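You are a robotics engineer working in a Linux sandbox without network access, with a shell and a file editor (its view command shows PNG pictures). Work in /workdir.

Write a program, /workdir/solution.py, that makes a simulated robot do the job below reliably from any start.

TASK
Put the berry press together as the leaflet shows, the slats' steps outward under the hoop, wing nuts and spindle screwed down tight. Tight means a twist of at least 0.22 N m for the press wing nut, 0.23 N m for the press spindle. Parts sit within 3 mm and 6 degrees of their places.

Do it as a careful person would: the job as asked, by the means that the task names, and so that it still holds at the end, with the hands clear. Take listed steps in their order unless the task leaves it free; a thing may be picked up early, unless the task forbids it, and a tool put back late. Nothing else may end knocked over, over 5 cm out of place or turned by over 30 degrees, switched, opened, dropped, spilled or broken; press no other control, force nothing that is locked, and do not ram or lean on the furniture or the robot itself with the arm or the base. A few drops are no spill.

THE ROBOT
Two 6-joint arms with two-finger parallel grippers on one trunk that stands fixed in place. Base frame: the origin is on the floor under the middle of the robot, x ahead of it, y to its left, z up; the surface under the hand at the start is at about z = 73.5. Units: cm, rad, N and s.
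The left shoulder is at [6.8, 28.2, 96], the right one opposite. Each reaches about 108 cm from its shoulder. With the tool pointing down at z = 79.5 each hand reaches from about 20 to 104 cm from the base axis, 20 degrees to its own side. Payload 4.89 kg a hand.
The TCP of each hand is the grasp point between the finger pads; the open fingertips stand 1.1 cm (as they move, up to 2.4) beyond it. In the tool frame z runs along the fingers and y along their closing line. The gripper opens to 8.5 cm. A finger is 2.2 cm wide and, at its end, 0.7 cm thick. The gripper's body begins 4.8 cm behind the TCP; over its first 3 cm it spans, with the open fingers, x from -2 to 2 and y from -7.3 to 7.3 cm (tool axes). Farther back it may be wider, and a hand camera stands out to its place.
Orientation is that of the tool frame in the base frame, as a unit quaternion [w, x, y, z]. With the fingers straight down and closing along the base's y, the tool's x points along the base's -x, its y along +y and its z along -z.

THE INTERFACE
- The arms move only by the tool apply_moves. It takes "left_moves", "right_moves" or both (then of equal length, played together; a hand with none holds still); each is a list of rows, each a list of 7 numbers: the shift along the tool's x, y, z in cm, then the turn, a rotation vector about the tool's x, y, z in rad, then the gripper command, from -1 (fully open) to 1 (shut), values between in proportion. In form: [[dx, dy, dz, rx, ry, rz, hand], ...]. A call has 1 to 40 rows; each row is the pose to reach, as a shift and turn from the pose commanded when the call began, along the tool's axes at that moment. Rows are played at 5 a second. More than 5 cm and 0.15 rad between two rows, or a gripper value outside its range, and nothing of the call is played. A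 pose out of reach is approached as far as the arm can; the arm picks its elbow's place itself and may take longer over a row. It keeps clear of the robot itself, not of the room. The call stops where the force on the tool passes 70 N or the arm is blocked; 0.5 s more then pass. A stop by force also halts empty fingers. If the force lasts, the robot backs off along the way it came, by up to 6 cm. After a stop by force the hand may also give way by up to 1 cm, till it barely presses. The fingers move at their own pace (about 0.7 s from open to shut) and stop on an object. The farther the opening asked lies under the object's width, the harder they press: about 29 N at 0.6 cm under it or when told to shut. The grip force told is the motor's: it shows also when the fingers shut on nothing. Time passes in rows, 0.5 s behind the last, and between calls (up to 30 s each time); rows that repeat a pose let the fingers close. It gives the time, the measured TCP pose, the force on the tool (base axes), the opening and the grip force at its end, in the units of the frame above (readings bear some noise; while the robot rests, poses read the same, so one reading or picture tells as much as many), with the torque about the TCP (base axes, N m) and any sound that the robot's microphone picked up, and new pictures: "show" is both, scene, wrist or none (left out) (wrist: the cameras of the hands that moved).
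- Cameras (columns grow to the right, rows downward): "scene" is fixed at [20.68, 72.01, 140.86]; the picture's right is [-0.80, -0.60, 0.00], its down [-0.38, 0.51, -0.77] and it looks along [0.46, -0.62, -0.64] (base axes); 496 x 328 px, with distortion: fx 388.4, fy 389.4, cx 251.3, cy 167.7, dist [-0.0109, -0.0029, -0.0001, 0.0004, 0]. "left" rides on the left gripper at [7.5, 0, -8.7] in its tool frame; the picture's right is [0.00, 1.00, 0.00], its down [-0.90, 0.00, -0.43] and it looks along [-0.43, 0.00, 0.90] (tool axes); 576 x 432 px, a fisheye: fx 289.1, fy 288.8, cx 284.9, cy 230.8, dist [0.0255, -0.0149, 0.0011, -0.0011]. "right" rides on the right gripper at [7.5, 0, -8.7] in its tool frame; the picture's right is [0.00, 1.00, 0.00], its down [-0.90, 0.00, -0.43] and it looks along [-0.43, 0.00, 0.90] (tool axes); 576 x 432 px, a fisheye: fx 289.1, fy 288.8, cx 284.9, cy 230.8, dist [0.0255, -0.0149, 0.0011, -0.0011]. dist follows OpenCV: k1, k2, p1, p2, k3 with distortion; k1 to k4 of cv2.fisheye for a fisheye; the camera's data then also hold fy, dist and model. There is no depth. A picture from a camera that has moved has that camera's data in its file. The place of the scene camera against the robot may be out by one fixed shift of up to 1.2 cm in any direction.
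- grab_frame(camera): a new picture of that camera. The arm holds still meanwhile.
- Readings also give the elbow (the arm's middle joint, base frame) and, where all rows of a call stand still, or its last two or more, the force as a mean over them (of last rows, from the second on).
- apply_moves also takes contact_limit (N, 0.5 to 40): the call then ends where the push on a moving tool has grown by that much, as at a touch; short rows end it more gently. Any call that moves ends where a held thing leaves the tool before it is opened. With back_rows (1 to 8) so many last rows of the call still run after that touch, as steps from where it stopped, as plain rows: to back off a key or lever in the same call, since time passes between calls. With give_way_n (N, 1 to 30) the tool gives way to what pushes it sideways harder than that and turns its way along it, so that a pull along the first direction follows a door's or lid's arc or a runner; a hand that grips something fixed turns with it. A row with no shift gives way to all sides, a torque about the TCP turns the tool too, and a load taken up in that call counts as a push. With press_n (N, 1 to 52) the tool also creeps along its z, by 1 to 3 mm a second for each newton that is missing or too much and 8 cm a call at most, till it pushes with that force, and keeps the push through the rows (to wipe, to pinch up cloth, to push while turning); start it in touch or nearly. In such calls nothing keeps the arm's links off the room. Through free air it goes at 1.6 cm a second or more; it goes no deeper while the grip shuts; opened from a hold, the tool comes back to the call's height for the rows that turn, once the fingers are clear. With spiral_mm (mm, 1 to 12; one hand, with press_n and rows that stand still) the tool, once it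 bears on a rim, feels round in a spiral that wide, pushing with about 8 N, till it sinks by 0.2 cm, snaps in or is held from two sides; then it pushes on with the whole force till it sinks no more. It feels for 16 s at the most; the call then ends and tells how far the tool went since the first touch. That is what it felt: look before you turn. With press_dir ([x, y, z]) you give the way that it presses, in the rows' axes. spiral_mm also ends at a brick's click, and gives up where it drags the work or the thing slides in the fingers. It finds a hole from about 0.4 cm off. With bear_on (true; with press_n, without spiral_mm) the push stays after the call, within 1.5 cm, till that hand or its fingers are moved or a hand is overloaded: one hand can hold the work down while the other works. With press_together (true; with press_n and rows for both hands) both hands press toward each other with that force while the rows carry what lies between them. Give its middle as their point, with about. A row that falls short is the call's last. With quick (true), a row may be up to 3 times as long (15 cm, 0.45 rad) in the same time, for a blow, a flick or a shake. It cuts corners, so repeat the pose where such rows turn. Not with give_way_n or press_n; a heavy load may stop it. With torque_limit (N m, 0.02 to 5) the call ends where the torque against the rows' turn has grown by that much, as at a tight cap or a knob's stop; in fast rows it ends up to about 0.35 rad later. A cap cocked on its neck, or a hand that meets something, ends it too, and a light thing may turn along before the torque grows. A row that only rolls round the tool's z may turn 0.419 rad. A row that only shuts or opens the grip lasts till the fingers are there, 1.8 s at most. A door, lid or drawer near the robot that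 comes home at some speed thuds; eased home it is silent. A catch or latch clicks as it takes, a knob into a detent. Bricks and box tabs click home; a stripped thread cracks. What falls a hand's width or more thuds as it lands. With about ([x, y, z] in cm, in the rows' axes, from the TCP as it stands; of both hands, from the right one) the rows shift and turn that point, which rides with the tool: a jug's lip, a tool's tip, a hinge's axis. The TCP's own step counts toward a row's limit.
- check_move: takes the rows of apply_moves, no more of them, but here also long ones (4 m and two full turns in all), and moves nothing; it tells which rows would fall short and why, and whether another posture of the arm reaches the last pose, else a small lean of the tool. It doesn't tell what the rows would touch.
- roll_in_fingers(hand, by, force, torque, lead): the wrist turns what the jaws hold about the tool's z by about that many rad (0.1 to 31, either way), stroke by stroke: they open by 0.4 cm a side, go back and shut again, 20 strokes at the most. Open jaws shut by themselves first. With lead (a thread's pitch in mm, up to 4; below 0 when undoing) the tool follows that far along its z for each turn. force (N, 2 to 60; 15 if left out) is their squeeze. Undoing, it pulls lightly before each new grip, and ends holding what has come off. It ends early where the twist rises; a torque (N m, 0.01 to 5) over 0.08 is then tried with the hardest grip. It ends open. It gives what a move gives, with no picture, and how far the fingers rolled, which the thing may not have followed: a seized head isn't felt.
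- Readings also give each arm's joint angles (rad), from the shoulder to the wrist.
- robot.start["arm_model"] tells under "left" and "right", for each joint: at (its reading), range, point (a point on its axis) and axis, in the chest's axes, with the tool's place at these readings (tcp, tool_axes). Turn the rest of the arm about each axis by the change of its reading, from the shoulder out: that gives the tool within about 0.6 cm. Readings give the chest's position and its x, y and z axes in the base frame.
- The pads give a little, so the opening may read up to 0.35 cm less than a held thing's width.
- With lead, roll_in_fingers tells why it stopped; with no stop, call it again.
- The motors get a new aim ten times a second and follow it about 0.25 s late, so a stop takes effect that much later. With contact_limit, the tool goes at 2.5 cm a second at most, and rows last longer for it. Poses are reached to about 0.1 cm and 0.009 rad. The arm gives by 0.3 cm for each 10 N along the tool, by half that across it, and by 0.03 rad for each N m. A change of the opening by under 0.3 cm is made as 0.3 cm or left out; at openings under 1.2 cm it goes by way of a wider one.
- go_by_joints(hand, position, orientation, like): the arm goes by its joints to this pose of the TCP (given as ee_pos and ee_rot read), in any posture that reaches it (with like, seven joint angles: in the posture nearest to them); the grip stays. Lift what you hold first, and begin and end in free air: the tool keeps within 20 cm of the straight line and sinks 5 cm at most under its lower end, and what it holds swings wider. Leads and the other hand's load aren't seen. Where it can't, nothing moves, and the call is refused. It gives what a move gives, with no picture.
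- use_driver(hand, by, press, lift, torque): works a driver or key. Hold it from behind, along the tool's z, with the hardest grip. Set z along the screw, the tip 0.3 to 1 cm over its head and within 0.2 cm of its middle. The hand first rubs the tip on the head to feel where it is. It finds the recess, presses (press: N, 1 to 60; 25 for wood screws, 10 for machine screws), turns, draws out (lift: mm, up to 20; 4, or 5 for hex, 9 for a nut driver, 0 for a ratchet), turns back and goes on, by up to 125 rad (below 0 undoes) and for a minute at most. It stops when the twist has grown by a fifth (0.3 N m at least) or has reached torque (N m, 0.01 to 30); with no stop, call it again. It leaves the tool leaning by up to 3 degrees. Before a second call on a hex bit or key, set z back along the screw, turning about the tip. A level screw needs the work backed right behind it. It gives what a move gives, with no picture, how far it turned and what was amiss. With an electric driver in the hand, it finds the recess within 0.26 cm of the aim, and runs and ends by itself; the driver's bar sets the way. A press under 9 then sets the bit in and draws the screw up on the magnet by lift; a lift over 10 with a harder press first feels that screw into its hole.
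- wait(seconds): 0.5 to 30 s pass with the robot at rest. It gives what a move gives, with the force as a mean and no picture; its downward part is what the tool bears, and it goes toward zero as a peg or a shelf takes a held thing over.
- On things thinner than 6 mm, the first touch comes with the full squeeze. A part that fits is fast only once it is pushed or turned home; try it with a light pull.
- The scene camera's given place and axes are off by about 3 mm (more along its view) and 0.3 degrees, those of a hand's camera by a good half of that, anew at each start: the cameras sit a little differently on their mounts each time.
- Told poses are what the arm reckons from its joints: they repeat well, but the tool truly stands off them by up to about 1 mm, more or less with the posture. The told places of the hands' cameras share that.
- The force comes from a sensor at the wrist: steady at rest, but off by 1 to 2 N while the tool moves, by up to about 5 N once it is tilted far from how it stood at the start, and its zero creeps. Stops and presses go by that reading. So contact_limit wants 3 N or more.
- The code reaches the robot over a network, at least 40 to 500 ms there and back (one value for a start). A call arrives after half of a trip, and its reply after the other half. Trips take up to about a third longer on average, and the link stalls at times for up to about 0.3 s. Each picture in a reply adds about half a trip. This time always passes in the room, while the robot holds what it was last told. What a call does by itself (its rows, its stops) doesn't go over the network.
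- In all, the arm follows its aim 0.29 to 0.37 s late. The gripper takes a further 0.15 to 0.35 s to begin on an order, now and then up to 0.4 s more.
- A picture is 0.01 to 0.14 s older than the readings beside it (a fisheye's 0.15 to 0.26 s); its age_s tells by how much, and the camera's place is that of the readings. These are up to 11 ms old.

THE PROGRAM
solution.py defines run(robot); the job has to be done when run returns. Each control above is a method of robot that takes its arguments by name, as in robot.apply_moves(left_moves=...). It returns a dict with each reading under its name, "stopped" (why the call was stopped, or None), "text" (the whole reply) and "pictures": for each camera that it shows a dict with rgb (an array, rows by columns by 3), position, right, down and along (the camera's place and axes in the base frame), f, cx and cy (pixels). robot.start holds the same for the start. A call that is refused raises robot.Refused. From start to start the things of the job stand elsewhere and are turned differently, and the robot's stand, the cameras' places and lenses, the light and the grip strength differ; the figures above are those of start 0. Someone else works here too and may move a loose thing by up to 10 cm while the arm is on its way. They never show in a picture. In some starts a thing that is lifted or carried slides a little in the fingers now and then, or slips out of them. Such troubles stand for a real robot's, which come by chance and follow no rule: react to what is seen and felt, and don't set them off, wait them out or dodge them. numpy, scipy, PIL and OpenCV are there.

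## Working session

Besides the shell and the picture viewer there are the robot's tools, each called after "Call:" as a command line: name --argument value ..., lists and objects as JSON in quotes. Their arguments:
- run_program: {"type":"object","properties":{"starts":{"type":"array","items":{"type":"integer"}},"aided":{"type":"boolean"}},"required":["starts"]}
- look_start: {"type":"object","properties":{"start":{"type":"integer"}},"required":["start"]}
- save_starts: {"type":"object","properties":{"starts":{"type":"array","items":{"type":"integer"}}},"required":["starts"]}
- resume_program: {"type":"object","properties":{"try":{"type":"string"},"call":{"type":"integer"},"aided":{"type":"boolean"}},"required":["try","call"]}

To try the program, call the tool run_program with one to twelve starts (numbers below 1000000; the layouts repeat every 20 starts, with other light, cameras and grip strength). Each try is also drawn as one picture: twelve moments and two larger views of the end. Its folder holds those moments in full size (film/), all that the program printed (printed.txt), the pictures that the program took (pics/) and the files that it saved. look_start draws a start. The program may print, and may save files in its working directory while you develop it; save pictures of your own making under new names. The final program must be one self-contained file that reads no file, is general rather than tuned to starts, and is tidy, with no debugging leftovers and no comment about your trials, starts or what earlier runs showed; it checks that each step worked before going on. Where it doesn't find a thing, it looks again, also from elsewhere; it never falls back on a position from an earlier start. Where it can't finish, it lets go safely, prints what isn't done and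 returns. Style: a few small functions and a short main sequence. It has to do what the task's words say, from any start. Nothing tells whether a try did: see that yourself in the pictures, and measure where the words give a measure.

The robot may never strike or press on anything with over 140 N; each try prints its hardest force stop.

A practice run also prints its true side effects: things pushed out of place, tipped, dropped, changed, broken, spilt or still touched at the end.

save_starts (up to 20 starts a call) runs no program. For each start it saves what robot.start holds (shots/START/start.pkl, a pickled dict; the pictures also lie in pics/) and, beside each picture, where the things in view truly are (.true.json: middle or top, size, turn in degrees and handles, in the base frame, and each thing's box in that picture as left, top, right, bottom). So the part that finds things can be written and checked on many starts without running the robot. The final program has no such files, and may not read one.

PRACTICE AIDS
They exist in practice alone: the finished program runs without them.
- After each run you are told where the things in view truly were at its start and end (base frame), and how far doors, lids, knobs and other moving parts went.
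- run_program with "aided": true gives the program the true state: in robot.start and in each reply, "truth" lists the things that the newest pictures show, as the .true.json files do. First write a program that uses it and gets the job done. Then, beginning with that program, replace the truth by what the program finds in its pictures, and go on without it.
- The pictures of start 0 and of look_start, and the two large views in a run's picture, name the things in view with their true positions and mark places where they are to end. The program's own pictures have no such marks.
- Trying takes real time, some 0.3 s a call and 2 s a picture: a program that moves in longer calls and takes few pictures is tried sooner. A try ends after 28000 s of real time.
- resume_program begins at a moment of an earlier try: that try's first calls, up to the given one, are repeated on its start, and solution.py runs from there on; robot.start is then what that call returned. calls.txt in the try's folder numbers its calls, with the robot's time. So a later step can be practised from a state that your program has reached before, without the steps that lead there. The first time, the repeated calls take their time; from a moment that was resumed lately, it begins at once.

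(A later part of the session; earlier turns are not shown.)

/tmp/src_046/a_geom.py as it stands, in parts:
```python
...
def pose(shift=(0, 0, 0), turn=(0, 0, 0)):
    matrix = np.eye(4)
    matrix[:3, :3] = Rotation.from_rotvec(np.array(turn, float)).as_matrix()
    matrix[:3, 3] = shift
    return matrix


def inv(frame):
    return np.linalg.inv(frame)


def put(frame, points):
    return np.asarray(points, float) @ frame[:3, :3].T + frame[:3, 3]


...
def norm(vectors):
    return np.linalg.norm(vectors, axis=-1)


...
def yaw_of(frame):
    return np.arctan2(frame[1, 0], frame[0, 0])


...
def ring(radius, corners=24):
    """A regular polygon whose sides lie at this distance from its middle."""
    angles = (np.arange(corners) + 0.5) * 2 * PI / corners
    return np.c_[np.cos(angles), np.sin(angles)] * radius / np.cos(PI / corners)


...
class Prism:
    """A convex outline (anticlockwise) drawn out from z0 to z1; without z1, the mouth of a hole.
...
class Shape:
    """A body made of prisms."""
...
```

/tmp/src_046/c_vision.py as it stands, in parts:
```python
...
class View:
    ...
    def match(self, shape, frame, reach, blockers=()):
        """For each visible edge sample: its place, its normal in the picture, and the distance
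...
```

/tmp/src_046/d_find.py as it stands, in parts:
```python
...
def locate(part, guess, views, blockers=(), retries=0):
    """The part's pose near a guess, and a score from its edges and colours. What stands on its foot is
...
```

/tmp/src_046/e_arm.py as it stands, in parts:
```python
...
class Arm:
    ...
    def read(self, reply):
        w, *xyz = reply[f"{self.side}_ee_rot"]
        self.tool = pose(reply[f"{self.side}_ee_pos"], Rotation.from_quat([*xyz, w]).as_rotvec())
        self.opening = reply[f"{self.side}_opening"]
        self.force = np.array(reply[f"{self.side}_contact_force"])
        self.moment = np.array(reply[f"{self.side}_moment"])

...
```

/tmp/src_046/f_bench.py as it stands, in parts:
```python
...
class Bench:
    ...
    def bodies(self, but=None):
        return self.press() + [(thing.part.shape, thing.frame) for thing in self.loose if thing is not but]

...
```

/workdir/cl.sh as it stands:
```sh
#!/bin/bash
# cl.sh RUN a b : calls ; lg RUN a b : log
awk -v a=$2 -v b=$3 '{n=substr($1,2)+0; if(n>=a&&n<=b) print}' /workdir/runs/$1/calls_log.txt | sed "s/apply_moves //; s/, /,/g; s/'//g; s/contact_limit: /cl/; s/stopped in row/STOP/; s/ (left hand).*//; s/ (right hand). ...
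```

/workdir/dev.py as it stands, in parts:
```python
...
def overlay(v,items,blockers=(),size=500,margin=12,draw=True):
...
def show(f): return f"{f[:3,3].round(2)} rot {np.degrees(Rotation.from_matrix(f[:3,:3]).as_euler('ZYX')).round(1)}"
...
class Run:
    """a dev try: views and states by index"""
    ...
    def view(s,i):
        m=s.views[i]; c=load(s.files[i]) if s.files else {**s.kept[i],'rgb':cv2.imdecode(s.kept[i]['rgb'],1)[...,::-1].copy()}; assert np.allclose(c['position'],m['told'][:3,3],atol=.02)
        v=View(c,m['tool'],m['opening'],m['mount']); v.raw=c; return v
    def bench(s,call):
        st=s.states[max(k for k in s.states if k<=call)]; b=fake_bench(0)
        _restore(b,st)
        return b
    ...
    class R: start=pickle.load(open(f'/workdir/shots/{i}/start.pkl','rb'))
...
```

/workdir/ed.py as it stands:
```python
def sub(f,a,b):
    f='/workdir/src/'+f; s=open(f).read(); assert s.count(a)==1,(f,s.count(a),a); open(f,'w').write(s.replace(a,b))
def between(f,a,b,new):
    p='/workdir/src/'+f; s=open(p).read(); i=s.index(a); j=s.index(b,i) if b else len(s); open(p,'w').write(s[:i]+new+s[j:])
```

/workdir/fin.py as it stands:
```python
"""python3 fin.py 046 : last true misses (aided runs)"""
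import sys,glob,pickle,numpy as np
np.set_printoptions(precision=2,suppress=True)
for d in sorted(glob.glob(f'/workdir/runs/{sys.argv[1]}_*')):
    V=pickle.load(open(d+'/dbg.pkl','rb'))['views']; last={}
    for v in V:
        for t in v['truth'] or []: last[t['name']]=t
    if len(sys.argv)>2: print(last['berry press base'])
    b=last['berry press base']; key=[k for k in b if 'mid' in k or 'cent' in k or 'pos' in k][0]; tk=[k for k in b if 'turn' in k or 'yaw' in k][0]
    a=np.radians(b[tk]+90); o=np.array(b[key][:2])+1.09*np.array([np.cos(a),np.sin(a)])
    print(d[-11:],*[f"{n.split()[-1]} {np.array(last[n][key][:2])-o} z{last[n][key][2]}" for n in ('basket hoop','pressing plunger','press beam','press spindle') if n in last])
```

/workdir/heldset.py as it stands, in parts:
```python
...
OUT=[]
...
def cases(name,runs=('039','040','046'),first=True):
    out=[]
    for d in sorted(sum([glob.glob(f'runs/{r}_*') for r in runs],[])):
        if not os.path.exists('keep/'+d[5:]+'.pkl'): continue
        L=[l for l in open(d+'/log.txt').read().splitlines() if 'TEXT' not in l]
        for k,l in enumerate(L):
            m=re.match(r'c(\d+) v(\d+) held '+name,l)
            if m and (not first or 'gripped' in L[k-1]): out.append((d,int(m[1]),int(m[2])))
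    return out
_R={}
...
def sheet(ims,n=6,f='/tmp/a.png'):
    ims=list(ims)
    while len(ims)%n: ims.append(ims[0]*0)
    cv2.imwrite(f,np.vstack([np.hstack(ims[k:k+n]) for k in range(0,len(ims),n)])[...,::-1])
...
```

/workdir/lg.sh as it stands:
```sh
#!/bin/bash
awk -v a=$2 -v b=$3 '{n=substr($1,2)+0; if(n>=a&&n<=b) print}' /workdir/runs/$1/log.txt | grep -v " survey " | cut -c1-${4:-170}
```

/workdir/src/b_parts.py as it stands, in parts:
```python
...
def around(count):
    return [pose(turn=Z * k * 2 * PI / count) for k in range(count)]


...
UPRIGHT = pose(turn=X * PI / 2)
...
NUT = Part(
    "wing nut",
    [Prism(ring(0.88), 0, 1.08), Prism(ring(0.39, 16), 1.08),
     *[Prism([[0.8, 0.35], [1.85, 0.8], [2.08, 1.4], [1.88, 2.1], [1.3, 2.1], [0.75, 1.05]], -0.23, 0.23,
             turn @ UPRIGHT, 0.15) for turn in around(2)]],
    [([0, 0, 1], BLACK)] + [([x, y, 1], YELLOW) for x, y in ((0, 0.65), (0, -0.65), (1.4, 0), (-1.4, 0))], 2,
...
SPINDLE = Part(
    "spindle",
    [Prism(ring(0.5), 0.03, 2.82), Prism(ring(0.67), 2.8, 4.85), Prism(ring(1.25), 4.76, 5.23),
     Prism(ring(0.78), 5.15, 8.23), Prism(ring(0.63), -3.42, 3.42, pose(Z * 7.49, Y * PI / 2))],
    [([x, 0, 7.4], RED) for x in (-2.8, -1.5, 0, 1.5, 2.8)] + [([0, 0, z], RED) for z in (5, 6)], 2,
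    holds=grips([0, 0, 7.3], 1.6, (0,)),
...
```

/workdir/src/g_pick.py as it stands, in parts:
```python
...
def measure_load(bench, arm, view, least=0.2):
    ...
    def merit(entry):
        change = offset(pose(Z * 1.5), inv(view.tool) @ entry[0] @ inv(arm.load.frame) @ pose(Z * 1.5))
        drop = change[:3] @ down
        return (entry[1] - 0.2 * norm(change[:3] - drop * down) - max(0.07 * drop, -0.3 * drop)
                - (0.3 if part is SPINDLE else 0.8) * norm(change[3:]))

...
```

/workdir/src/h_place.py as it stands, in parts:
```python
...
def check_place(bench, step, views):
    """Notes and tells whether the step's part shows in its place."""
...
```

View /tmp/a.png

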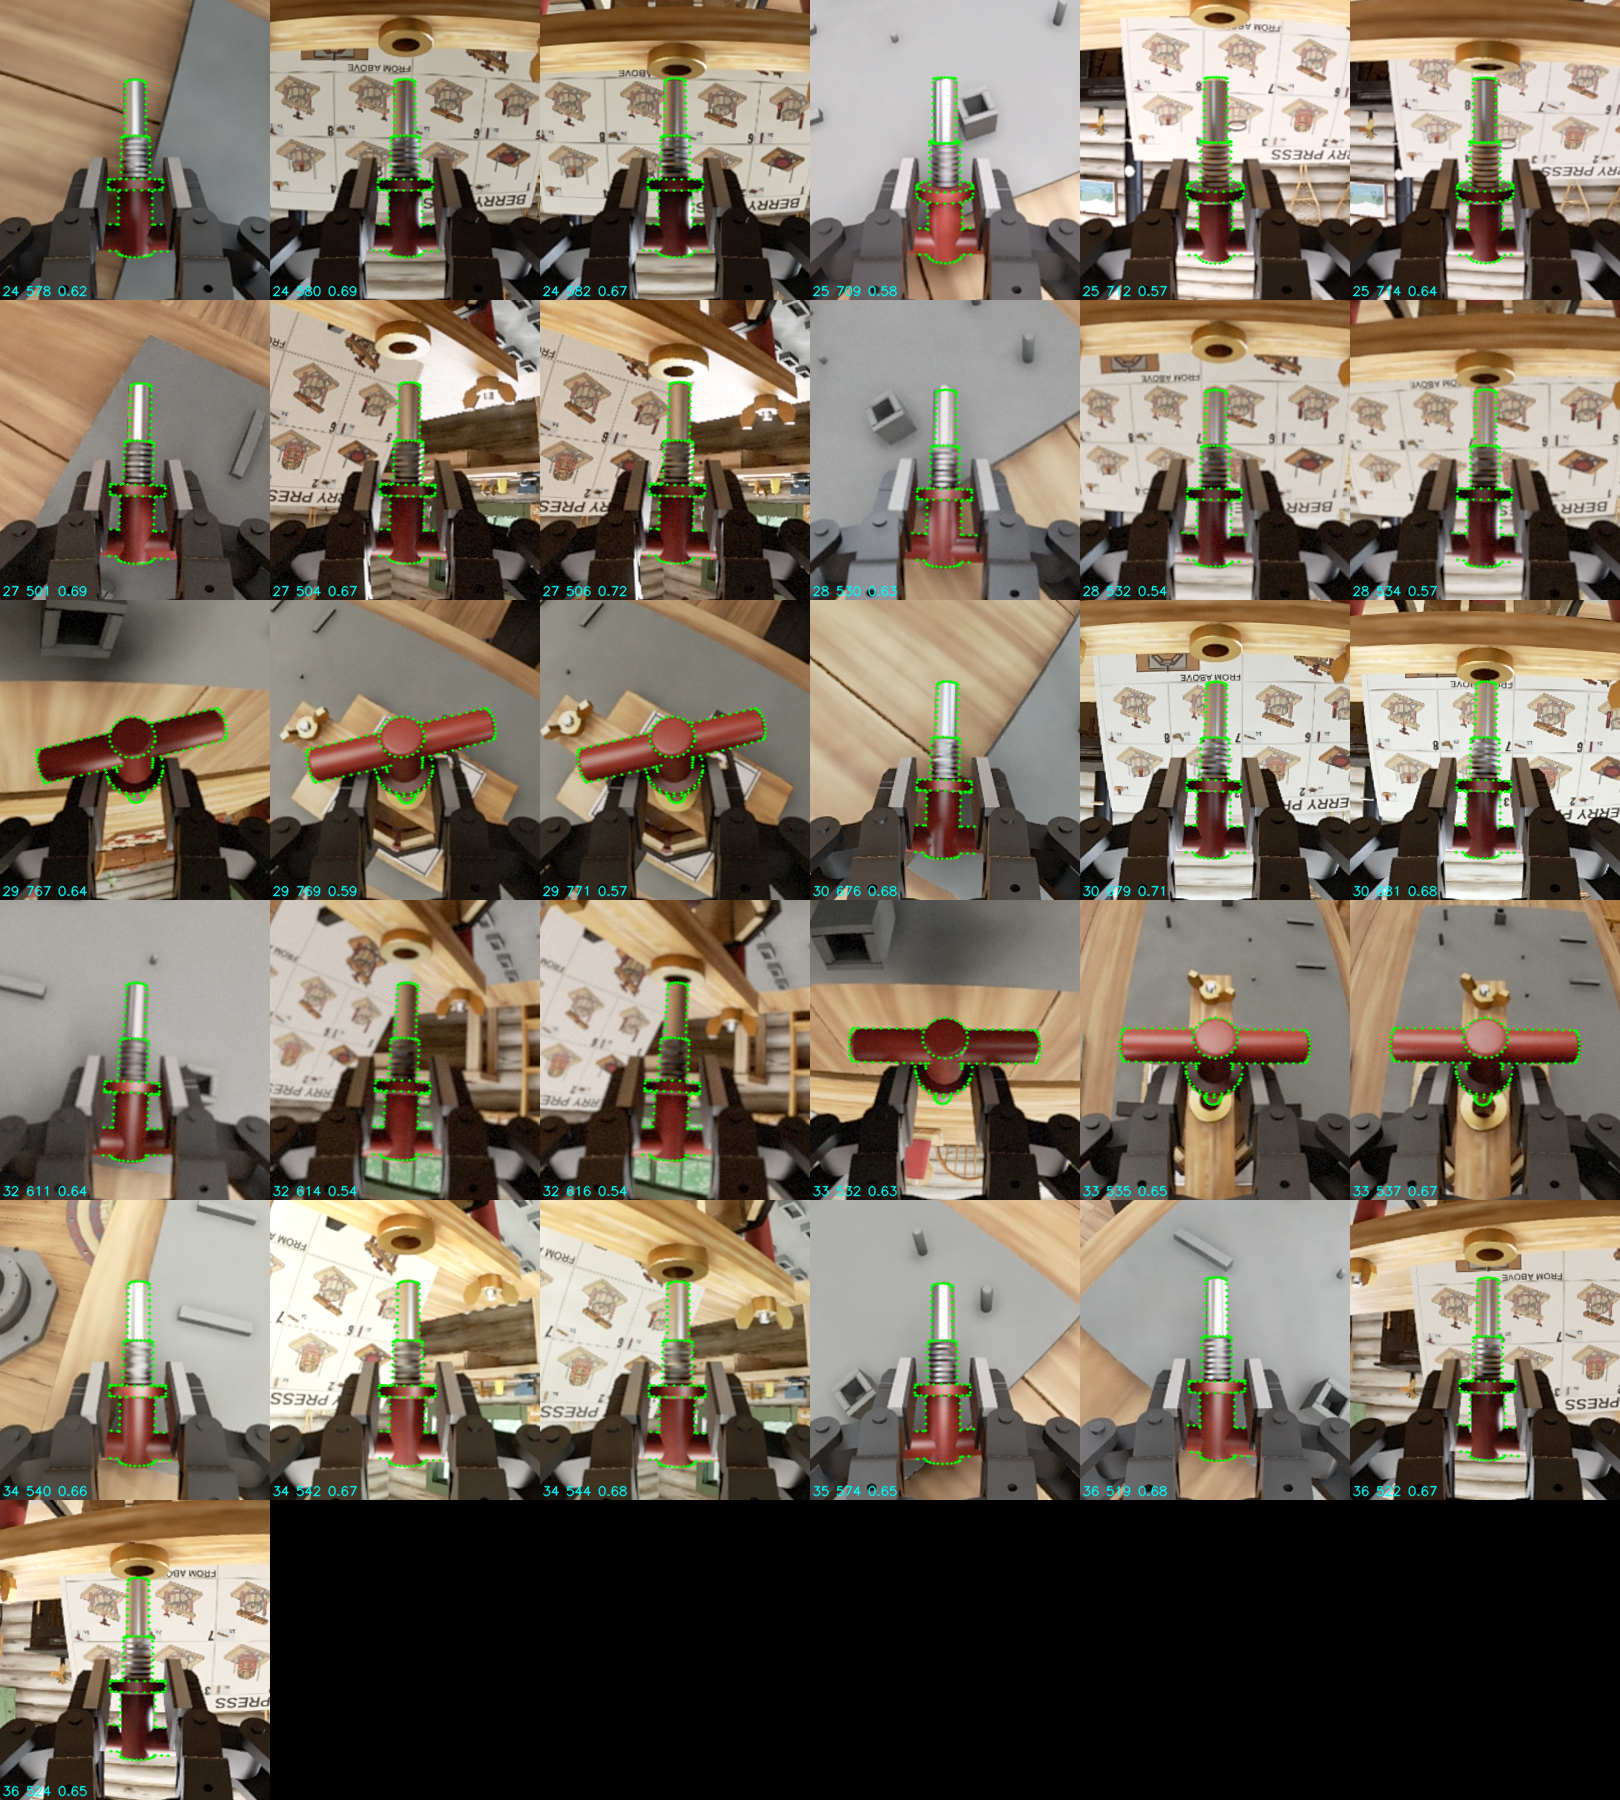

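```bash
cd /workdir && cat > /tmp/e.py <<'E'
exec(open('/workdir/ed.py').read())
sub('g_pick.py','''        return (entry[1] - 0.2 * norm(change[:3] - drop * down) - max(0.07 * drop, -0.3 * drop)
                - (0.3 if part is SPINDLE else 0.8) * norm(change[3:]))''','''        return entry[1] - 0.2 * norm(change[:3] - drop * down) - max(0.07 * drop, -0.3 * drop) - 0.8 * norm(change[3:])''')
E
python3 /tmp/e.py
cat > /tmp/t.py <<'E'
exec(open('heldset.py').read())
def job(s):
    d=f'runs/046_start{s}'; R=Run(d); _R[d]=R
    L=[l for l in open(d+'/log.txt') if 'sight spindle' in l]
    out=[]
    for l in L[1:]:
        m=re.match(r'c(\d+) v(\d+)',l); c,i=int(m[1]),int(m[2])
        b=R.bench(c-1); t=[t for t in b.loose if t.part is SPINDLE][0]
        if t.frame[2,3]<80: continue
        b.base=R.bench(c+1).base
        V=[R.view(k) for k in (i-1,i)]
        f1,s1=locate(SPINDLE,t.frame,V,b.bodies(t),retries=3)
        f2,s2=locate(SPINDLE,pose(put(b.base,Z*12.7),Z*yaw_of(t.frame)),V,b.bodies(t),retries=3)
        out.append(f"{s} c{c} guess {put(inv(b.base),t.frame[:3,3]).round(1)} {show(inv(b.base)@f1)} {s1:.2f} | {show(inv(b.base)@f2)} {s2:.2f} | old {l.split()[-1]}")
    return out
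with Pool(2) as p: res=p.map(job,(24,25,27,28,29,30,32,33,34,35,36))
for o in res: print('\n'.join(' '.join(x.split()) for x in o))

def make(hr=0.88,h1=1.08,ir=0.39,t=0.23,ax=0.8,az=0.35,bx=1.85,bz=0.8,cx=2.08,cz=1.4,dx=1.88,top=2.1,ex=1.3,fx=0.75):
    return Shape(Prism(ring(hr), 0, h1), Prism(ring(ir, 16), h1),
     *[Prism([[ax, az], [bx, bz], [cx, cz], [dx, top], [ex, top], [fx, h1-0.03]], -t, t, turn @ UPRIGHT, 0.15) for turn in around(2)])
import inspect
P={k:v.default for k,v in inspect.signature(make).parameters.items()}
ims=[]
for s in (24,25,27,30,33,34):
    d=f'runs/046_start{s}'; R=Run(d); _R[d]=R
    L=[l for l in open(d+'/log.txt') if 'TEXT' not in l]
    k=[k for k,l in enumerate(L) if 'sight wing' in l][0]; l=L[k]
    m=re.match(r'c(\d+) v(\d+)',l); c,i=int(m[1]),int(m[2])
    b=R.bench(c+1); V=[R.view(k) for k in (i-1,i)]
    t=min([t for t in b.loose if t.part is NUT],key=lambda t:norm(t.frame[:3,3]-V[1].tool[:3,3]))
    ims+=[overlay(V[1],[(NUT.shape,t.frame)],size=400,draw=False),overlay(V[1],[(NUT.shape,t.frame)],size=400)]
sheet(ims,4)
E
python3 - < /tmp/t.py
```

```text
24 c594 guess [-0.1 -0. 12.5] [-0.01 0.25 12.53] rot [-90.9 2.5 -0.1] 0.60 | [-0.01 0.27 12.54] rot [-90.9 2.6 -0.1] 0.60 | old 0.56
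25 c727 guess [-0.1 -0.1 12.5] [-0.11 0.28 12.5 ] rot [-82.4 2.6 0. ] 0.62 | [-0.12 0.3 12.52] rot [-82.4 2.7 -0. ] 0.63 | old 0.54
27 c517 guess [-0. -0.1 12.5] [-0.05 -0.04 12.71] rot [-38.6 -0.4 0.1] 0.60 | [-0.32 0.15 12.68] rot [-38.8 3.4 0. ] 0.62 | old 0.59
27 c785 guess [-0.1 0. 12.5] [-0.15 -0.31 12.55] rot [-122.2 -2.7 -0.6] 0.65 | [-0.16 -0.33 12.57] rot [-122.2 -2.8 -0.5] 0.65 | old 0.55
28 c545 guess [ 0.1 -0.1 12.5] [-0.05 0.31 12.58] rot [97.5 -2.6 -0.2] 0.56 | [-0.1 0.35 12.63] rot [97.4 -2.7 0.2] 0.56 | old 0.54
29 c783 guess [ 0. -0. 12.5] [ 0.48 -0.38 12.76] rot [-46. -6.6 0.5] 0.20 | [ 0.19 -0.03 12.85] rot [-47.2 -1.6 1.1] 0.24 | old 0.30
29 c837 guess [ 0.2 0.2 10.8] [-0.08 0.21 10.63] rot [116.9 -2.3 -0. ] 0.59 | [-0.21 0.42 10.94] rot [117. -3.3 0. ] 0.59 | old 0.52
30 c693 guess [ 0.1 0.1 12.5] [ 0. -0.11 12.53] rot [89.4 0.6 -0. ] 0.56 | [ 0.01 -0.05 12.56] rot [89.4 -0. -0.1] 0.54 | old 0.55
32 c713 guess [ 0. -0. 12.5] [-0.19 -0.04 12.54] rot [41.3 3.1 -0.1] 0.55 | [-0.21 -0.05 12.57] rot [41.3 3.2 -0.1] 0.55 | old 0.50
33 c554 guess [ 0. -0. 12.5] [-0.28 0.02 12.55] rot [179.9 -2.3 -0.2] 0.57 | [-0.32 -0. 12.6 ] rot [-180. -2.5 0. ] 0.57 | old 0.53
34 c556 guess [-0. -0. 12.5] [-0.07 0.1 12.33] rot [142.3 -2.1 -0.9] 0.52 | [-0.35 0.11 12.61] rot [142.1 -3.2 0.5] 0.54 | old 0.50
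35 c623 guess [-0. -0. 12.5] [-0.28 0.11 12.61] rot [133.5 -2.1 0.6] 0.56 | [-0.29 0.12 12.63] rot [133.5 -2.2 0.6] 0.56 | old 0.54
36 c544 guess [-0. -0.1 12.5] [-0.13 0.17 12.52] rot [90.9 -1.9 0. ] 0.57 | [-0.13 0.12 12.55] rot [91. -1.3 0. ] 0.54 | old 0.58
```

View /tmp/a.png

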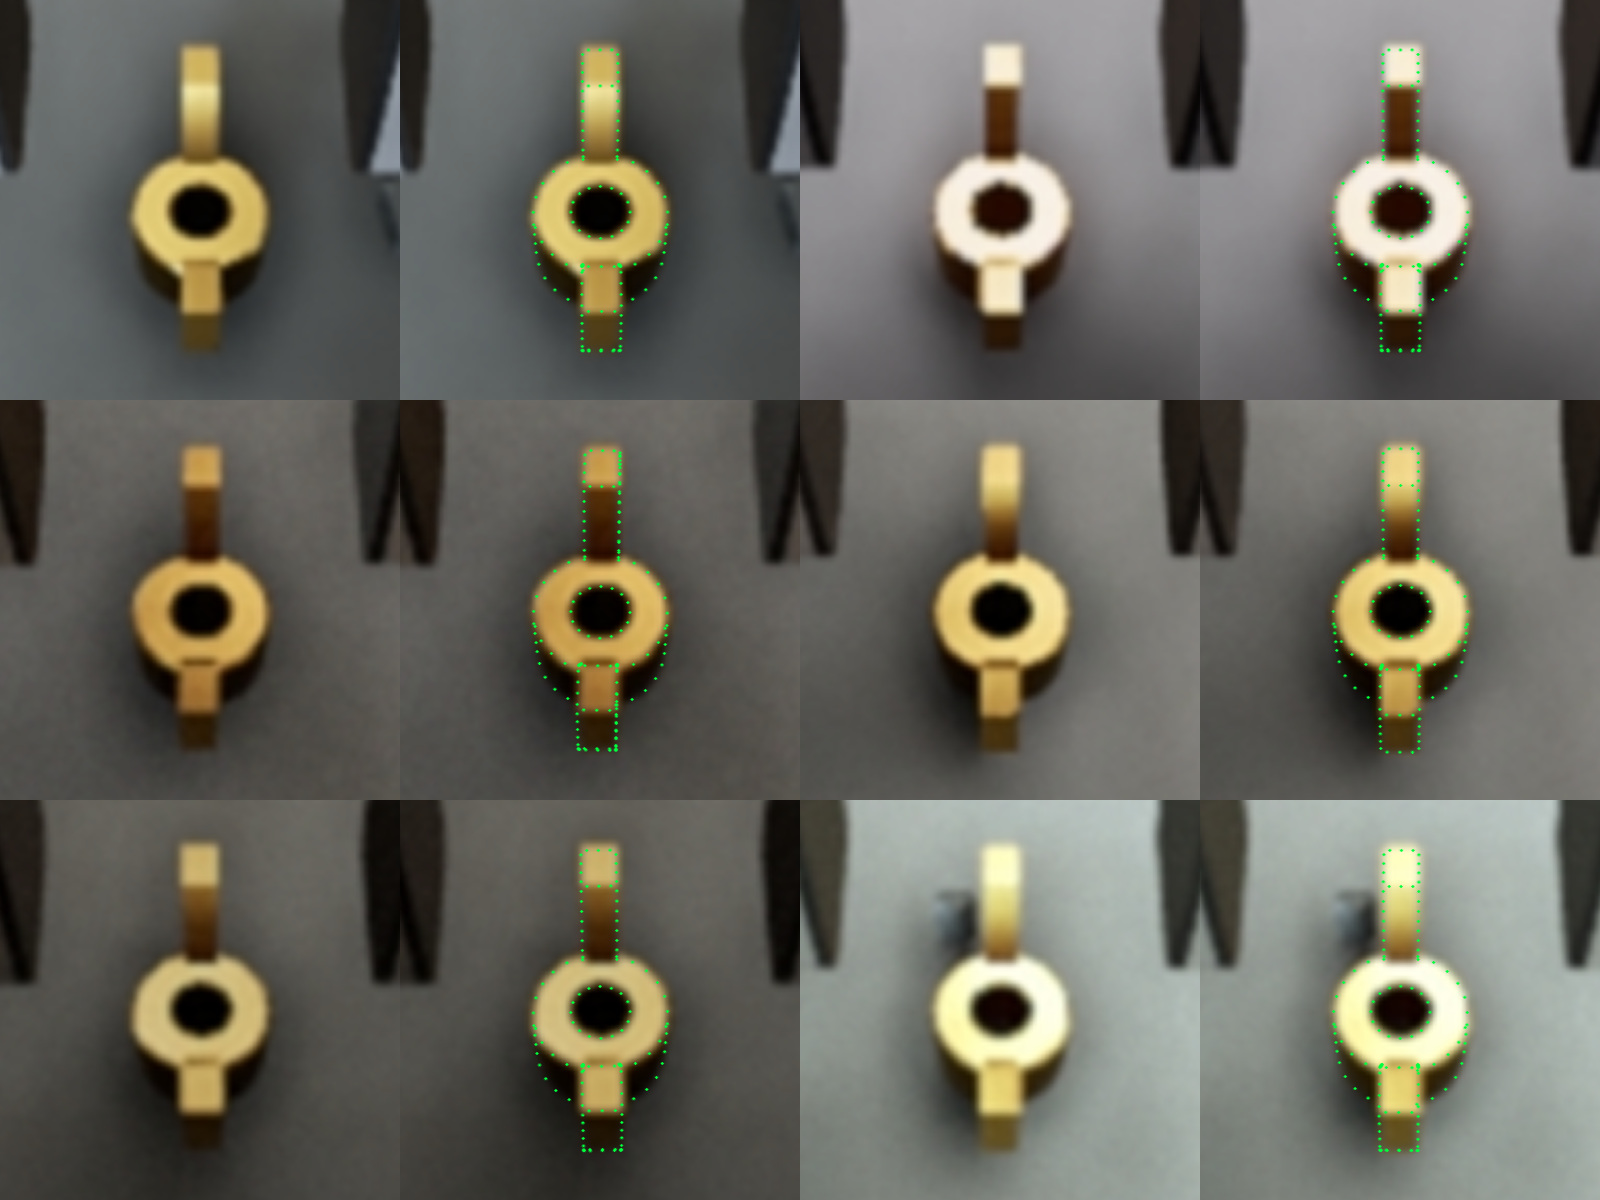

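```bash
cd /workdir && ./cl.sh 046_start28 533 552 | cut -c1-230; ./lg.sh 046_start28 530 556 260; echo; ./lg.sh 046_start35 570 640 170 | grep -v survey | head -50
```

```text
c533 t1582.7 right n4 {} p[75.56,1.52,95.94] q0.356 f[-1.0,1.6,-0.5] m[-0.12,-0.03,-0.11] o2.56 g44.2 
c535 t1588.7 right n1 {} p[75.59,1.52,95.67] q0.365 f[-0.6,2.0,-0.4] m[-0.15,0.01,-0.15] o2.56 g43.1 
c536 t1591.7 right n10 {cl4} p[75.63,1.52,94.6] q0.365 f[-1.0,1.7,-0.1] m[-0.13,0.0,-0.13] o2.56 g43.7 
c537 t1594.0 right n15 {cl3} p[75.65,1.62,92.58] q0.365 f[0.2,2.5,-3.9] m[-0.13,0.06,-0.18] o2.56 g43.3 STOP 7
c538 t1595.8 right n3 {} p[75.6,1.62,92.74] q0.363 f[-0.6,2.1,0.5] m[-0.17,-0.01,-0.19] o3.46 g0.0 
c539 t1597.8 right n4 {} p[71.99,1.7,95.44] q0.386 f[-0.2,2.2,0.4] m[-0.16,-0.01,-0.2] o3.46 g0.0 
c540 t1603.8 right n23 {} p[41.05,-58.86,105.98] q-0.805 f[0.2,0.8,0.0] m[-0.1,0.02,-0.02] o3.46 g0.0 
c541 t1609.8 left n22 {} p[77.86,1.73,103.91] q-1.216 f[0.9,0.3,0.1] m[-0.09,0.15,-0.02] o3.36 g0.0 
c542 t1611.4 left n3 {} p[77.86,1.74,103.9] q-1.216 f[0.5,0.2,0.5] m[-0.08,0.08,-0.03] o3.36 g0.1 
c544 t1613.8 left n3 {} p[77.62,1.42,98.92] q-1.213 f[0.9,0.0,0.3] m[0.0,0.13,-0.01] o3.36 g0.0 
c546 t1618.0 left n2 {} p[77.42,1.48,97.99] q-1.051 f[1.1,-0.1,0.2] m[-0.02,0.15,-0.01] o3.36 g0.0 
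c547 t1620.1 left n5 {cl6} p[77.37,1.39,96.05] q-1.051 f[0.9,0.0,0.2] m[-0.02,0.14,0.0] o3.36 g0.1 
c548 t1622.4 left n3 {} p[77.37,1.39,96.05] q-1.044 f[1.1,0.2,0.7] m[-0.04,0.14,-0.01] o1.6 g44.3 
c549 t1625.3 left n9 {cl7} p[77.35,1.44,99.52] q-1.044 f[1.0,0.5,-0.9] m[-0.08,0.17,-0.01] o1.6 g44.0 
c551 t1637.6 left n32 {} p[77.2,1.86,101.01] q2.695 f[0.8,0.1,-0.9] m[-0.03,0.13,-0.04] o1.6 g43.2 
c530 v118 held spindle [-0.27 0.11 0.14]d[-1.2 -0.7 0.7] 0.54 2.56
c530 v118 set down spindle 3.35 [77.5 1.45 86.79]r[89.9 -0. -0.]
c532 v119 held spindle [0.08 -0.13 -0.14]d[0. 2.3 -2.3] 0.57 2.56
c532 v119 base [0.12 0.03 0.]d[0. -0. -0.1] 0.60
c532 v119 miss [0.31 0.13 -1.72]d[1.7 -2.3 -1.6] lag [-0.03 0.01 -0.03]d[0.1 -0.1 0.1]
c534 v120 held spindle [-0. -0. -0.]d[0. 0. -0.] 0.60 2.56
c534 v120 base [0.02 -0.03 0.]d[-0. -0. -0.2] 0.62
c534 v120 miss [0.06 -0.04 0.03]d[0. 0.2 -0.6] lag [-0.05 -0. -0.04]d[-0. -0.2 0.4]
c536 v120 lowered [0.01 0.02 2.23]d[-0. -0.2 0.1] [-1. 1.7 -0.1] [-0.13 0. -0.13]
c537 v120 TEXT ['stops so far: 1, the hardest at 70 N', 'stopped in row 7 (right hand): the force on the tool passed its limit at 70 N (the readings are from after the stop); the commanded pose is now the measured one']
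c537 v120 lowered [0.02 0.15 0.2]d[0.1 -0.1 0.3] [0.2 2.5 -3.9] [-0.13 0.06 -0.18]
c538 v120 TEXT ['stops so far: 1, the hardest at 70 N']
c539 v120 TEXT ['stops so far: 1, the hardest at 70 N']
c539 v120 PLAN spindle -0.05 True left [0. 0. 8.84]r[0. 0. 180.] 1.60
c540 v120 TEXT ['stops so far: 1, the hardest at 70 N']
c541 v120 TEXT ['stops so far: 1, the hardest at 70 N']
c542 v120 TEXT ['stops so far: 1, the hardest at 70 N']
c544 v121 TEXT ['stops so far: 1, the hardest at 70 N']
c545 v122 base [-0.26 0.15 0.]d[0. 0. 0.2] 0.68
c545 v122 sight spindle left [77.37 2.1 87.18]r[98.2 -3.9 -0.8] [-0.14 0.65 0.39]d[4. -0.5 8.3] 0.54
c546 v122 TEXT ['stops so far: 1, the hardest at 70 N']
c547 v122 TEXT ['stops so far: 1, the hardest at 70 N']
c548 v122 TEXT ['stops so far: 1, the hardest at 70 N']
c548 v122 gripped [0.04 -0.09 0.05]d[0.1 0.2 0.7] 1.60 [1.1 0.2 0.7]
c549 v122 TEXT ['stops so far: 1, the hardest at 70 N']
c550 v123 held spindle [-0.24 0.03 -0.04]d[-0.1 -4. -0.1] 0.44 1.60
c551 v123 TEXT ['stops so far: 1, the hardest at 70 N']
c552 v124 held spindle [-0.42 0.03 -0.05]d[-0.1 -5.6 0.2] 0.52 1.60
c552 v124 base [-0.04 0.05 0.]d[0. -0. 0.1] 0.74
c552 v124 miss [0.23 -0.23 -1.79]d[-3.9 -4.1 -0.] lag [0.07 -0. 0.05]d[0. 0.1 0.3]
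c553 v124 TEXT ['stops so far: 1, the hardest at 70 N']
c554 v125 held spindle [-0. -0.01 0.]d[0. 0. 0.] 0.56 1.60
c554 v125 base [0.04 -0.03 0.]d[0. -0. -0.] 0.69
c554 v125 miss [0.07 -0.03 -0.04]d[-0. -0.3 -0.6] lag [0.01 -0.02 0.05]d[0. 0.3 0.6]
c555 v125 TEXT ['stops so far: 1, the hardest at 70 N']
c556 v125 TEXT ['stops so far: 1, the hardest at 70 N']
c556 v125 lowered [0.03 -0.05 5.13]d[0. 0.2 0.6] [1.2 0.1 0.7] [-0.03 0.11 -0.06]

c572 v131 gripped [0.08 -0.05 0.01]d[-0.1 -0. -0.1] 2.56 [1.2 2.4 0.2]
c574 v132 held spindle [-0. -0. 0.]d[0. 0. -0.] 0.53 2.56
c574 v132 set down spindle 2.91 [58.71 4.4 86.76]r[89.9 -0. -0.]
c575 v132 TEXT ['heard: thud', 'stopped in row 14 (right hand): the held thing left the tool; the commanded pose is now the measured one']
c575 v132 TROUBLE the spindle slipped out of the fingers
c584 v135 base [-0.04 0.07 0.]d[-0. -0. 0.1] 0.78
c584 v135 placed 8 hoop [-0.06 -0.08 -0.03] 0.08 0.56 0.92
c597 v141 PLAN spindle 17.31 False right [0.39 1.51 5.82]r[75.7 51.6 180.] 2.50
c603 v144 sight spindle right [69.86 -19.88 76.34]r[-3.9 -4.7 98.3] [-0.06 0.06 0.05]d[-1.5 -2.2 -0.4] 0.59
c606 v144 gripped [0.03 0.07 -0.01]d[0.1 0.2 -0.2] 2.56 [-0.6 1.1 -1.]
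c608 v145 held spindle [-0.13 0.01 0.08]d[-0. -0.1 0.] 0.59 2.56
c608 v145 set down spindle 3.22 [58.66 4.47 86.76]r[135. 0. -0.]
c610 v146 held spindle [0. 0.01 0.]d[-0. 0. -0.] 0.58 2.56
c610 v146 base [0.05 0.1 0.]d[0. 0. -0.3] 0.62
c610 v146 miss [0.08 0.07 -1.75]d[-0.1 0. -0.] lag [-0.03 0.03 0.04]d[0.1 -0. -0.2]
c612 v147 held spindle [-0.01 -0. -0.01]d[0. -0. -0.] 0.68 2.56
c612 v147 base [-0.06 -0. 0.]d[0. 0. -0.2] 0.60
c612 v147 miss [-0.06 -0.03 -0.05]d[-0. 0. -0.3] lag [0. 0.03 0.03]d[0.1 -0. 0.]
c614 v147 lowered [-0.02 0.05 2.19]d[0. -0. 0.3] [2.3 2.8 0.1] [-0.37 0.34 -0.13]
c615 v147 lowered [0.04 0.12 0.23]d[0.2 -0.2 0.3] [1.7 3.1 1.] [-0.33 0.26 -0.19]
c617 v147 PLAN spindle -0.09 True left [0. 0. 8.84]r[0. 0. 180.] 1.60
c623 v149 base [0.02 -0.09 0.]d[-0. -0. 0.6] 0.77
c623 v149 sight spindle left [58.55 4.39 86.93]r[131.1 0.7 0.8] [-0.11 -0.08 0.17]d[-1.1 0.1 -3.6] 0.54
c626 v149 gripped [-0. 0.01 0.05]d[-0.2 0. -0.1] 1.60 [2.5 0.7 0.8]
c626 v149 straighten [0.13 0.09 -2.11]d[1.1 -0.2 0.]
c628 v149 lowered [-0.15 0.01 2.16]d[-0.2 0.4 -0.2] [-0.9 3.1 1.3] [0.07 0.11 -0.02]
c629 v149 stroke 2.09 2.09 [-2.4 -0.9 4.] [0.05 0.17 0.04] 1.60
c635 v149 stroke 1.79 1.65 [-7.1 -1. 1.] [0.06 0.25 0.05] 1.56
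c640 v149 stroke 1.49 1.54 [-2.7 1.7 2.7] [0.22 0.27 0.04] 1.56
```

```bash
cd /workdir && python3 fin.py 046 | cut -c1-220; cat trk.py | head -30; for s in 28 35; do grep -h "centre\|placed 9" runs/046_start$s/log.txt | grep -v TEXT | cut -c1-150; python3 trk.py 046_start$s 300 plunger | awk 'NR%3==0' | cut -c1-150 | tail -14; done
```

```text
046_start24 hoop [0.11 0.  ] z84.6 plunger [ 0.11 -0.1 ] z81.5 beam [0.11 0.1 ] z88.4
046_start25 hoop [ 0.11 -0.11] z84.6 plunger [0.01 0.09] z81.5 beam [0.01 0.09] z88.4 spindle [ -5.59 -43.21] z76.0
046_start27 hoop [ 0.01 -0.08] z84.6 plunger [0.11 0.02] z81.5 beam [ 0.01 -0.08] z88.4
046_start28 hoop [-0.09  0.04] z84.6 plunger [-0.29 -0.06] z81.5 beam [0.01 0.04] z88.4
046_start29 hoop [0.01 0.02] z84.6 plunger [-0.09 -0.08] z81.5 beam [0.01 0.02] z88.4
046_start30 hoop [-0.09 -0.02] z84.6 plunger [-0.19 -0.02] z81.5 beam [ 0.01 -0.02] z88.4 spindle [  6.51 -46.22] z74.7
046_start31 hoop [ 0.01 -0.2 ] z84.6 plunger [-0.09 -0.1 ] z81.5 beam [ 0.01 -0.1 ] z88.4
046_start32 hoop [-0.09 -0.02] z84.6 plunger [-0.09  0.08] z81.5 beam [0.01 0.08] z88.4 spindle [ -7.19 -38.92] z75.8
046_start33 hoop [0.01 0.1 ] z84.6 plunger [0.01 0.1 ] z81.5 beam [-0.09  0.  ] z88.4
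046_start34 hoop [0.11 0.  ] z84.6 plunger [-0.09  0.  ] z81.5 beam [ 0.01 -0.1 ] z88.4
046_start35 hoop [-0.09 -0.1 ] z84.6 plunger [-0.29  0.  ] z81.5 beam [-0.09  0.  ] z88.4 spindle [ 10.91 -28.5 ] z75.9
046_start36 hoop [0.11 0.  ] z84.6 plunger [0.01 0.  ] z81.5 beam [-0.09  0.1 ] z88.4 spindle [ -9.19 -41.2 ] z75.9
import sys,pickle,numpy as np
V=pickle.load(open(f'/workdir/runs/{sys.argv[1]}/dbg.pkl','rb'))['views']; prev=None
for i,v in enumerate(V):
    T={t['name']:t for t in v['truth'] or []}
    s=' | '.join(f"{n.split()[-1]} {T[n]['centre']} y{T[n]['yaw']} t{T[n]['tilt']}" for n in T if any(k in n for k in sys.argv[3:]))
    if s!=prev and v['call']>=int(sys.argv[2]) and s.count('|')>=len(sys.argv)-4: print(f"c{v['call']} v{i}",s); prev=s
c231 v72 centre [0.04 -0.02 -0.1]d[0. -0.1 -0.] [-0.5 -0.1 0.7]
c253 v79 centre [0.1 0.1 -0.]d[0.1 -0.2 -0.1] [-0.6 0.3 4.3]
c255 v80 centre [-0.05 0.02 0.08]d[0.3 -0.2 -0.1] [-0.8 0.4 -0.1]
c258 v81 placed 9 plunger [-0.06 0.02 -0.02] 0.28 0.69 1.00
c543 v121 plunger [77.1, 1.5, 81.5] y-54.0 t0
c284 v88 centre [-0.03 0.04 0.03]d[0.1 1.1 -0.] [0.8 -1.1 -0.6]
c304 v95 centre [0.04 0.03 -0.02]d[0.3 -0.1 0.] [0.2 -0.4 0.2]
c307 v96 placed 9 plunger [-0.04 0.03 -0.04] 0.14 0.79 1.00
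c621 v148 plunger [58.4, 4.5, 81.5] y-172.0 t0
```

```bash
cd /workdir && for s in 28 35 30; do python3 trk.py 046_start$s 250 plunger base | cut -c1-150 | tail -12; done; cat > /tmp/t.py <<'E'
exec(open('heldset.py').read())
for s in (24,25,27,28,29,30,32,33,34,35,36):
    d=f'runs/046_start{s}'; R=Run(d); b=R.bench(9999); n=len(R.views)
    V=[R.view(k) for k in (n-3,n-2,n-1)]
    check_place(b,9,V); o=OUT[-1]; check_place(b,8,V); print(s,o[3].round(2),round(o[5],2),'hoop',OUT[-1][3].round(2))
E
python3 - < /tmp/t.py
```

```text
c253 v79 base [76.4, 1.5, 82.5] y-90.0 t0 | plunger [77.5, 1.6, 81.5] y-54.0 t0
c255 v80 base [76.4, 1.5, 82.5] y-90.0 t0 | plunger [77.4, 1.5, 81.6] y-54.0 t0
c258 v81 base [76.4, 1.5, 82.5] y-90.0 t0 | plunger [77.4, 1.5, 81.5] y-54.0 t0
c519 v114 base [76.4, 1.5, 82.5] y-90.0 t0 | plunger [77.3, 1.5, 81.5] y-54.0 t0
c543 v121 base [76.2, 1.5, 82.5] y-90.0 t0 | plunger [77.1, 1.5, 81.5] y-54.0 t0
c615 v126 base [76.0, 1.6, 82.5] y-92.0 t0 | plunger [76.8, 1.5, 81.5] y-56.0 t0
c251 v83 base [57.6, 4.4, 82.5] y-90.0 t0 | plunger [65.6, -15.3, 77.5] y-173.0 t0
c296 v92 base [57.6, 4.4, 82.5] y-90.0 t0 | plunger [65.6, -15.3, 81.0] y-173.0 t0
c298 v93 base [57.6, 4.4, 82.5] y-90.0 t0 | plunger [58.5, 4.5, 94.8] y-172.0 t0
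c300 v94 base [57.6, 4.4, 82.5] y-90.0 t0 | plunger [58.5, 4.5, 89.5] y-172.0 t0
c304 v95 base [57.6, 4.4, 82.5] y-90.0 t0 | plunger [58.5, 4.5, 81.5] y-172.0 t0
c458 v120 base [57.5, 4.4, 82.5] y-90.0 t0 | plunger [58.5, 4.5, 81.5] y-172.0 t0
c561 v128 base [57.6, 4.5, 82.5] y-90.0 t0 | plunger [58.5, 4.5, 81.5] y-172.0 t0
c621 v148 base [57.5, 4.5, 82.5] y-90.0 t0 | plunger [58.4, 4.5, 81.5] y-172.0 t0
c679 v150 base [57.6, 4.5, 82.5] y-90.0 t0 | plunger [58.4, 4.5, 81.5] y-172.0 t0
c303 v92 base [71.7, 5.9, 82.5] y-89.0 t0 | plunger [73.3, -19.9, 77.5] y54.0 t0
c335 v104 base [71.7, 5.9, 82.5] y-89.0 t0 | plunger [73.2, -20.0, 81.0] y54.0 t0
c338 v105 base [71.7, 5.9, 82.5] y-89.0 t0 | plunger [72.7, 5.7, 94.7] y92.0 t0
c340 v106 base [71.7, 5.9, 82.5] y-89.0 t0 | plunger [72.8, 5.8, 89.6] y92.0 t0
c344 v107 base [71.7, 5.9, 82.5] y-89.0 t0 | plunger [72.8, 5.8, 81.5] y92.0 t0
c346 v108 base [71.7, 5.9, 82.5] y-89.0 t0 | plunger [72.7, 5.9, 81.5] y92.0 t0
c403 v121 base [71.8, 6.0, 82.5] y-89.0 t0 | plunger [72.8, 6.0, 81.5] y93.0 t0
c454 v136 base [71.8, 6.0, 82.5] y-89.0 t0 | plunger [72.8, 5.9, 81.5] y93.0 t0
c571 v148 base [71.9, 6.0, 82.5] y-89.0 t0 | plunger [72.8, 5.9, 81.5] y93.0 t0
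c664 v154 base [71.9, 5.9, 82.5] y-89.0 t0 | plunger [72.8, 5.9, 81.5] y93.0 t0
c691 v161 base [71.8, 5.9, 82.5] y-89.0 t0 | plunger [72.8, 5.9, 81.5] y93.0 t0
c748 v163 base [71.9, 5.9, 82.5] y-89.0 t0 | plunger [72.8, 5.9, 81.5] y93.0 t0
24 [ 0.01 -0.13  0.  ] 0.0 hoop [-0.01 -0.03 -0.11]
25 [-0.02  0.1  -0.03] 0.0 hoop [ 0.05 -0.09 -0.15]
27 [-0.01  0.01  0.01] 0.0 hoop [-0.07 -0.08 -0.12]
28 [-0.25 -0.08 -0.09] 0.0 hoop [-0.13  0.01 -0.11]
29 [-0.12 -0.05  0.04] 0.59 hoop [ 0.04  0.07 -0.1 ]
30 [-0.09 -0.1  -0.11] 0.0 hoop [-0.04  0.02 -0.15]
32 [-0.01 -0.02 -0.04] 0.0 hoop [-0.06 -0.04  0.07]
33 [-0.05 -0.01 -0.  ] 0.0 hoop [-0.04  0.06 -0.1 ]
34 [-0.04  0.05 -0.07] 0.0 hoop [ 0.05  0.03 -0.09]
35 [-0.25 -0.02 -0.03] 0.0 hoop [-0.07 -0.09 -0.05]
36 [-0.09  0.01 -0.05] 0.0 hoop [ 0.05 -0.01 -0.12]
```

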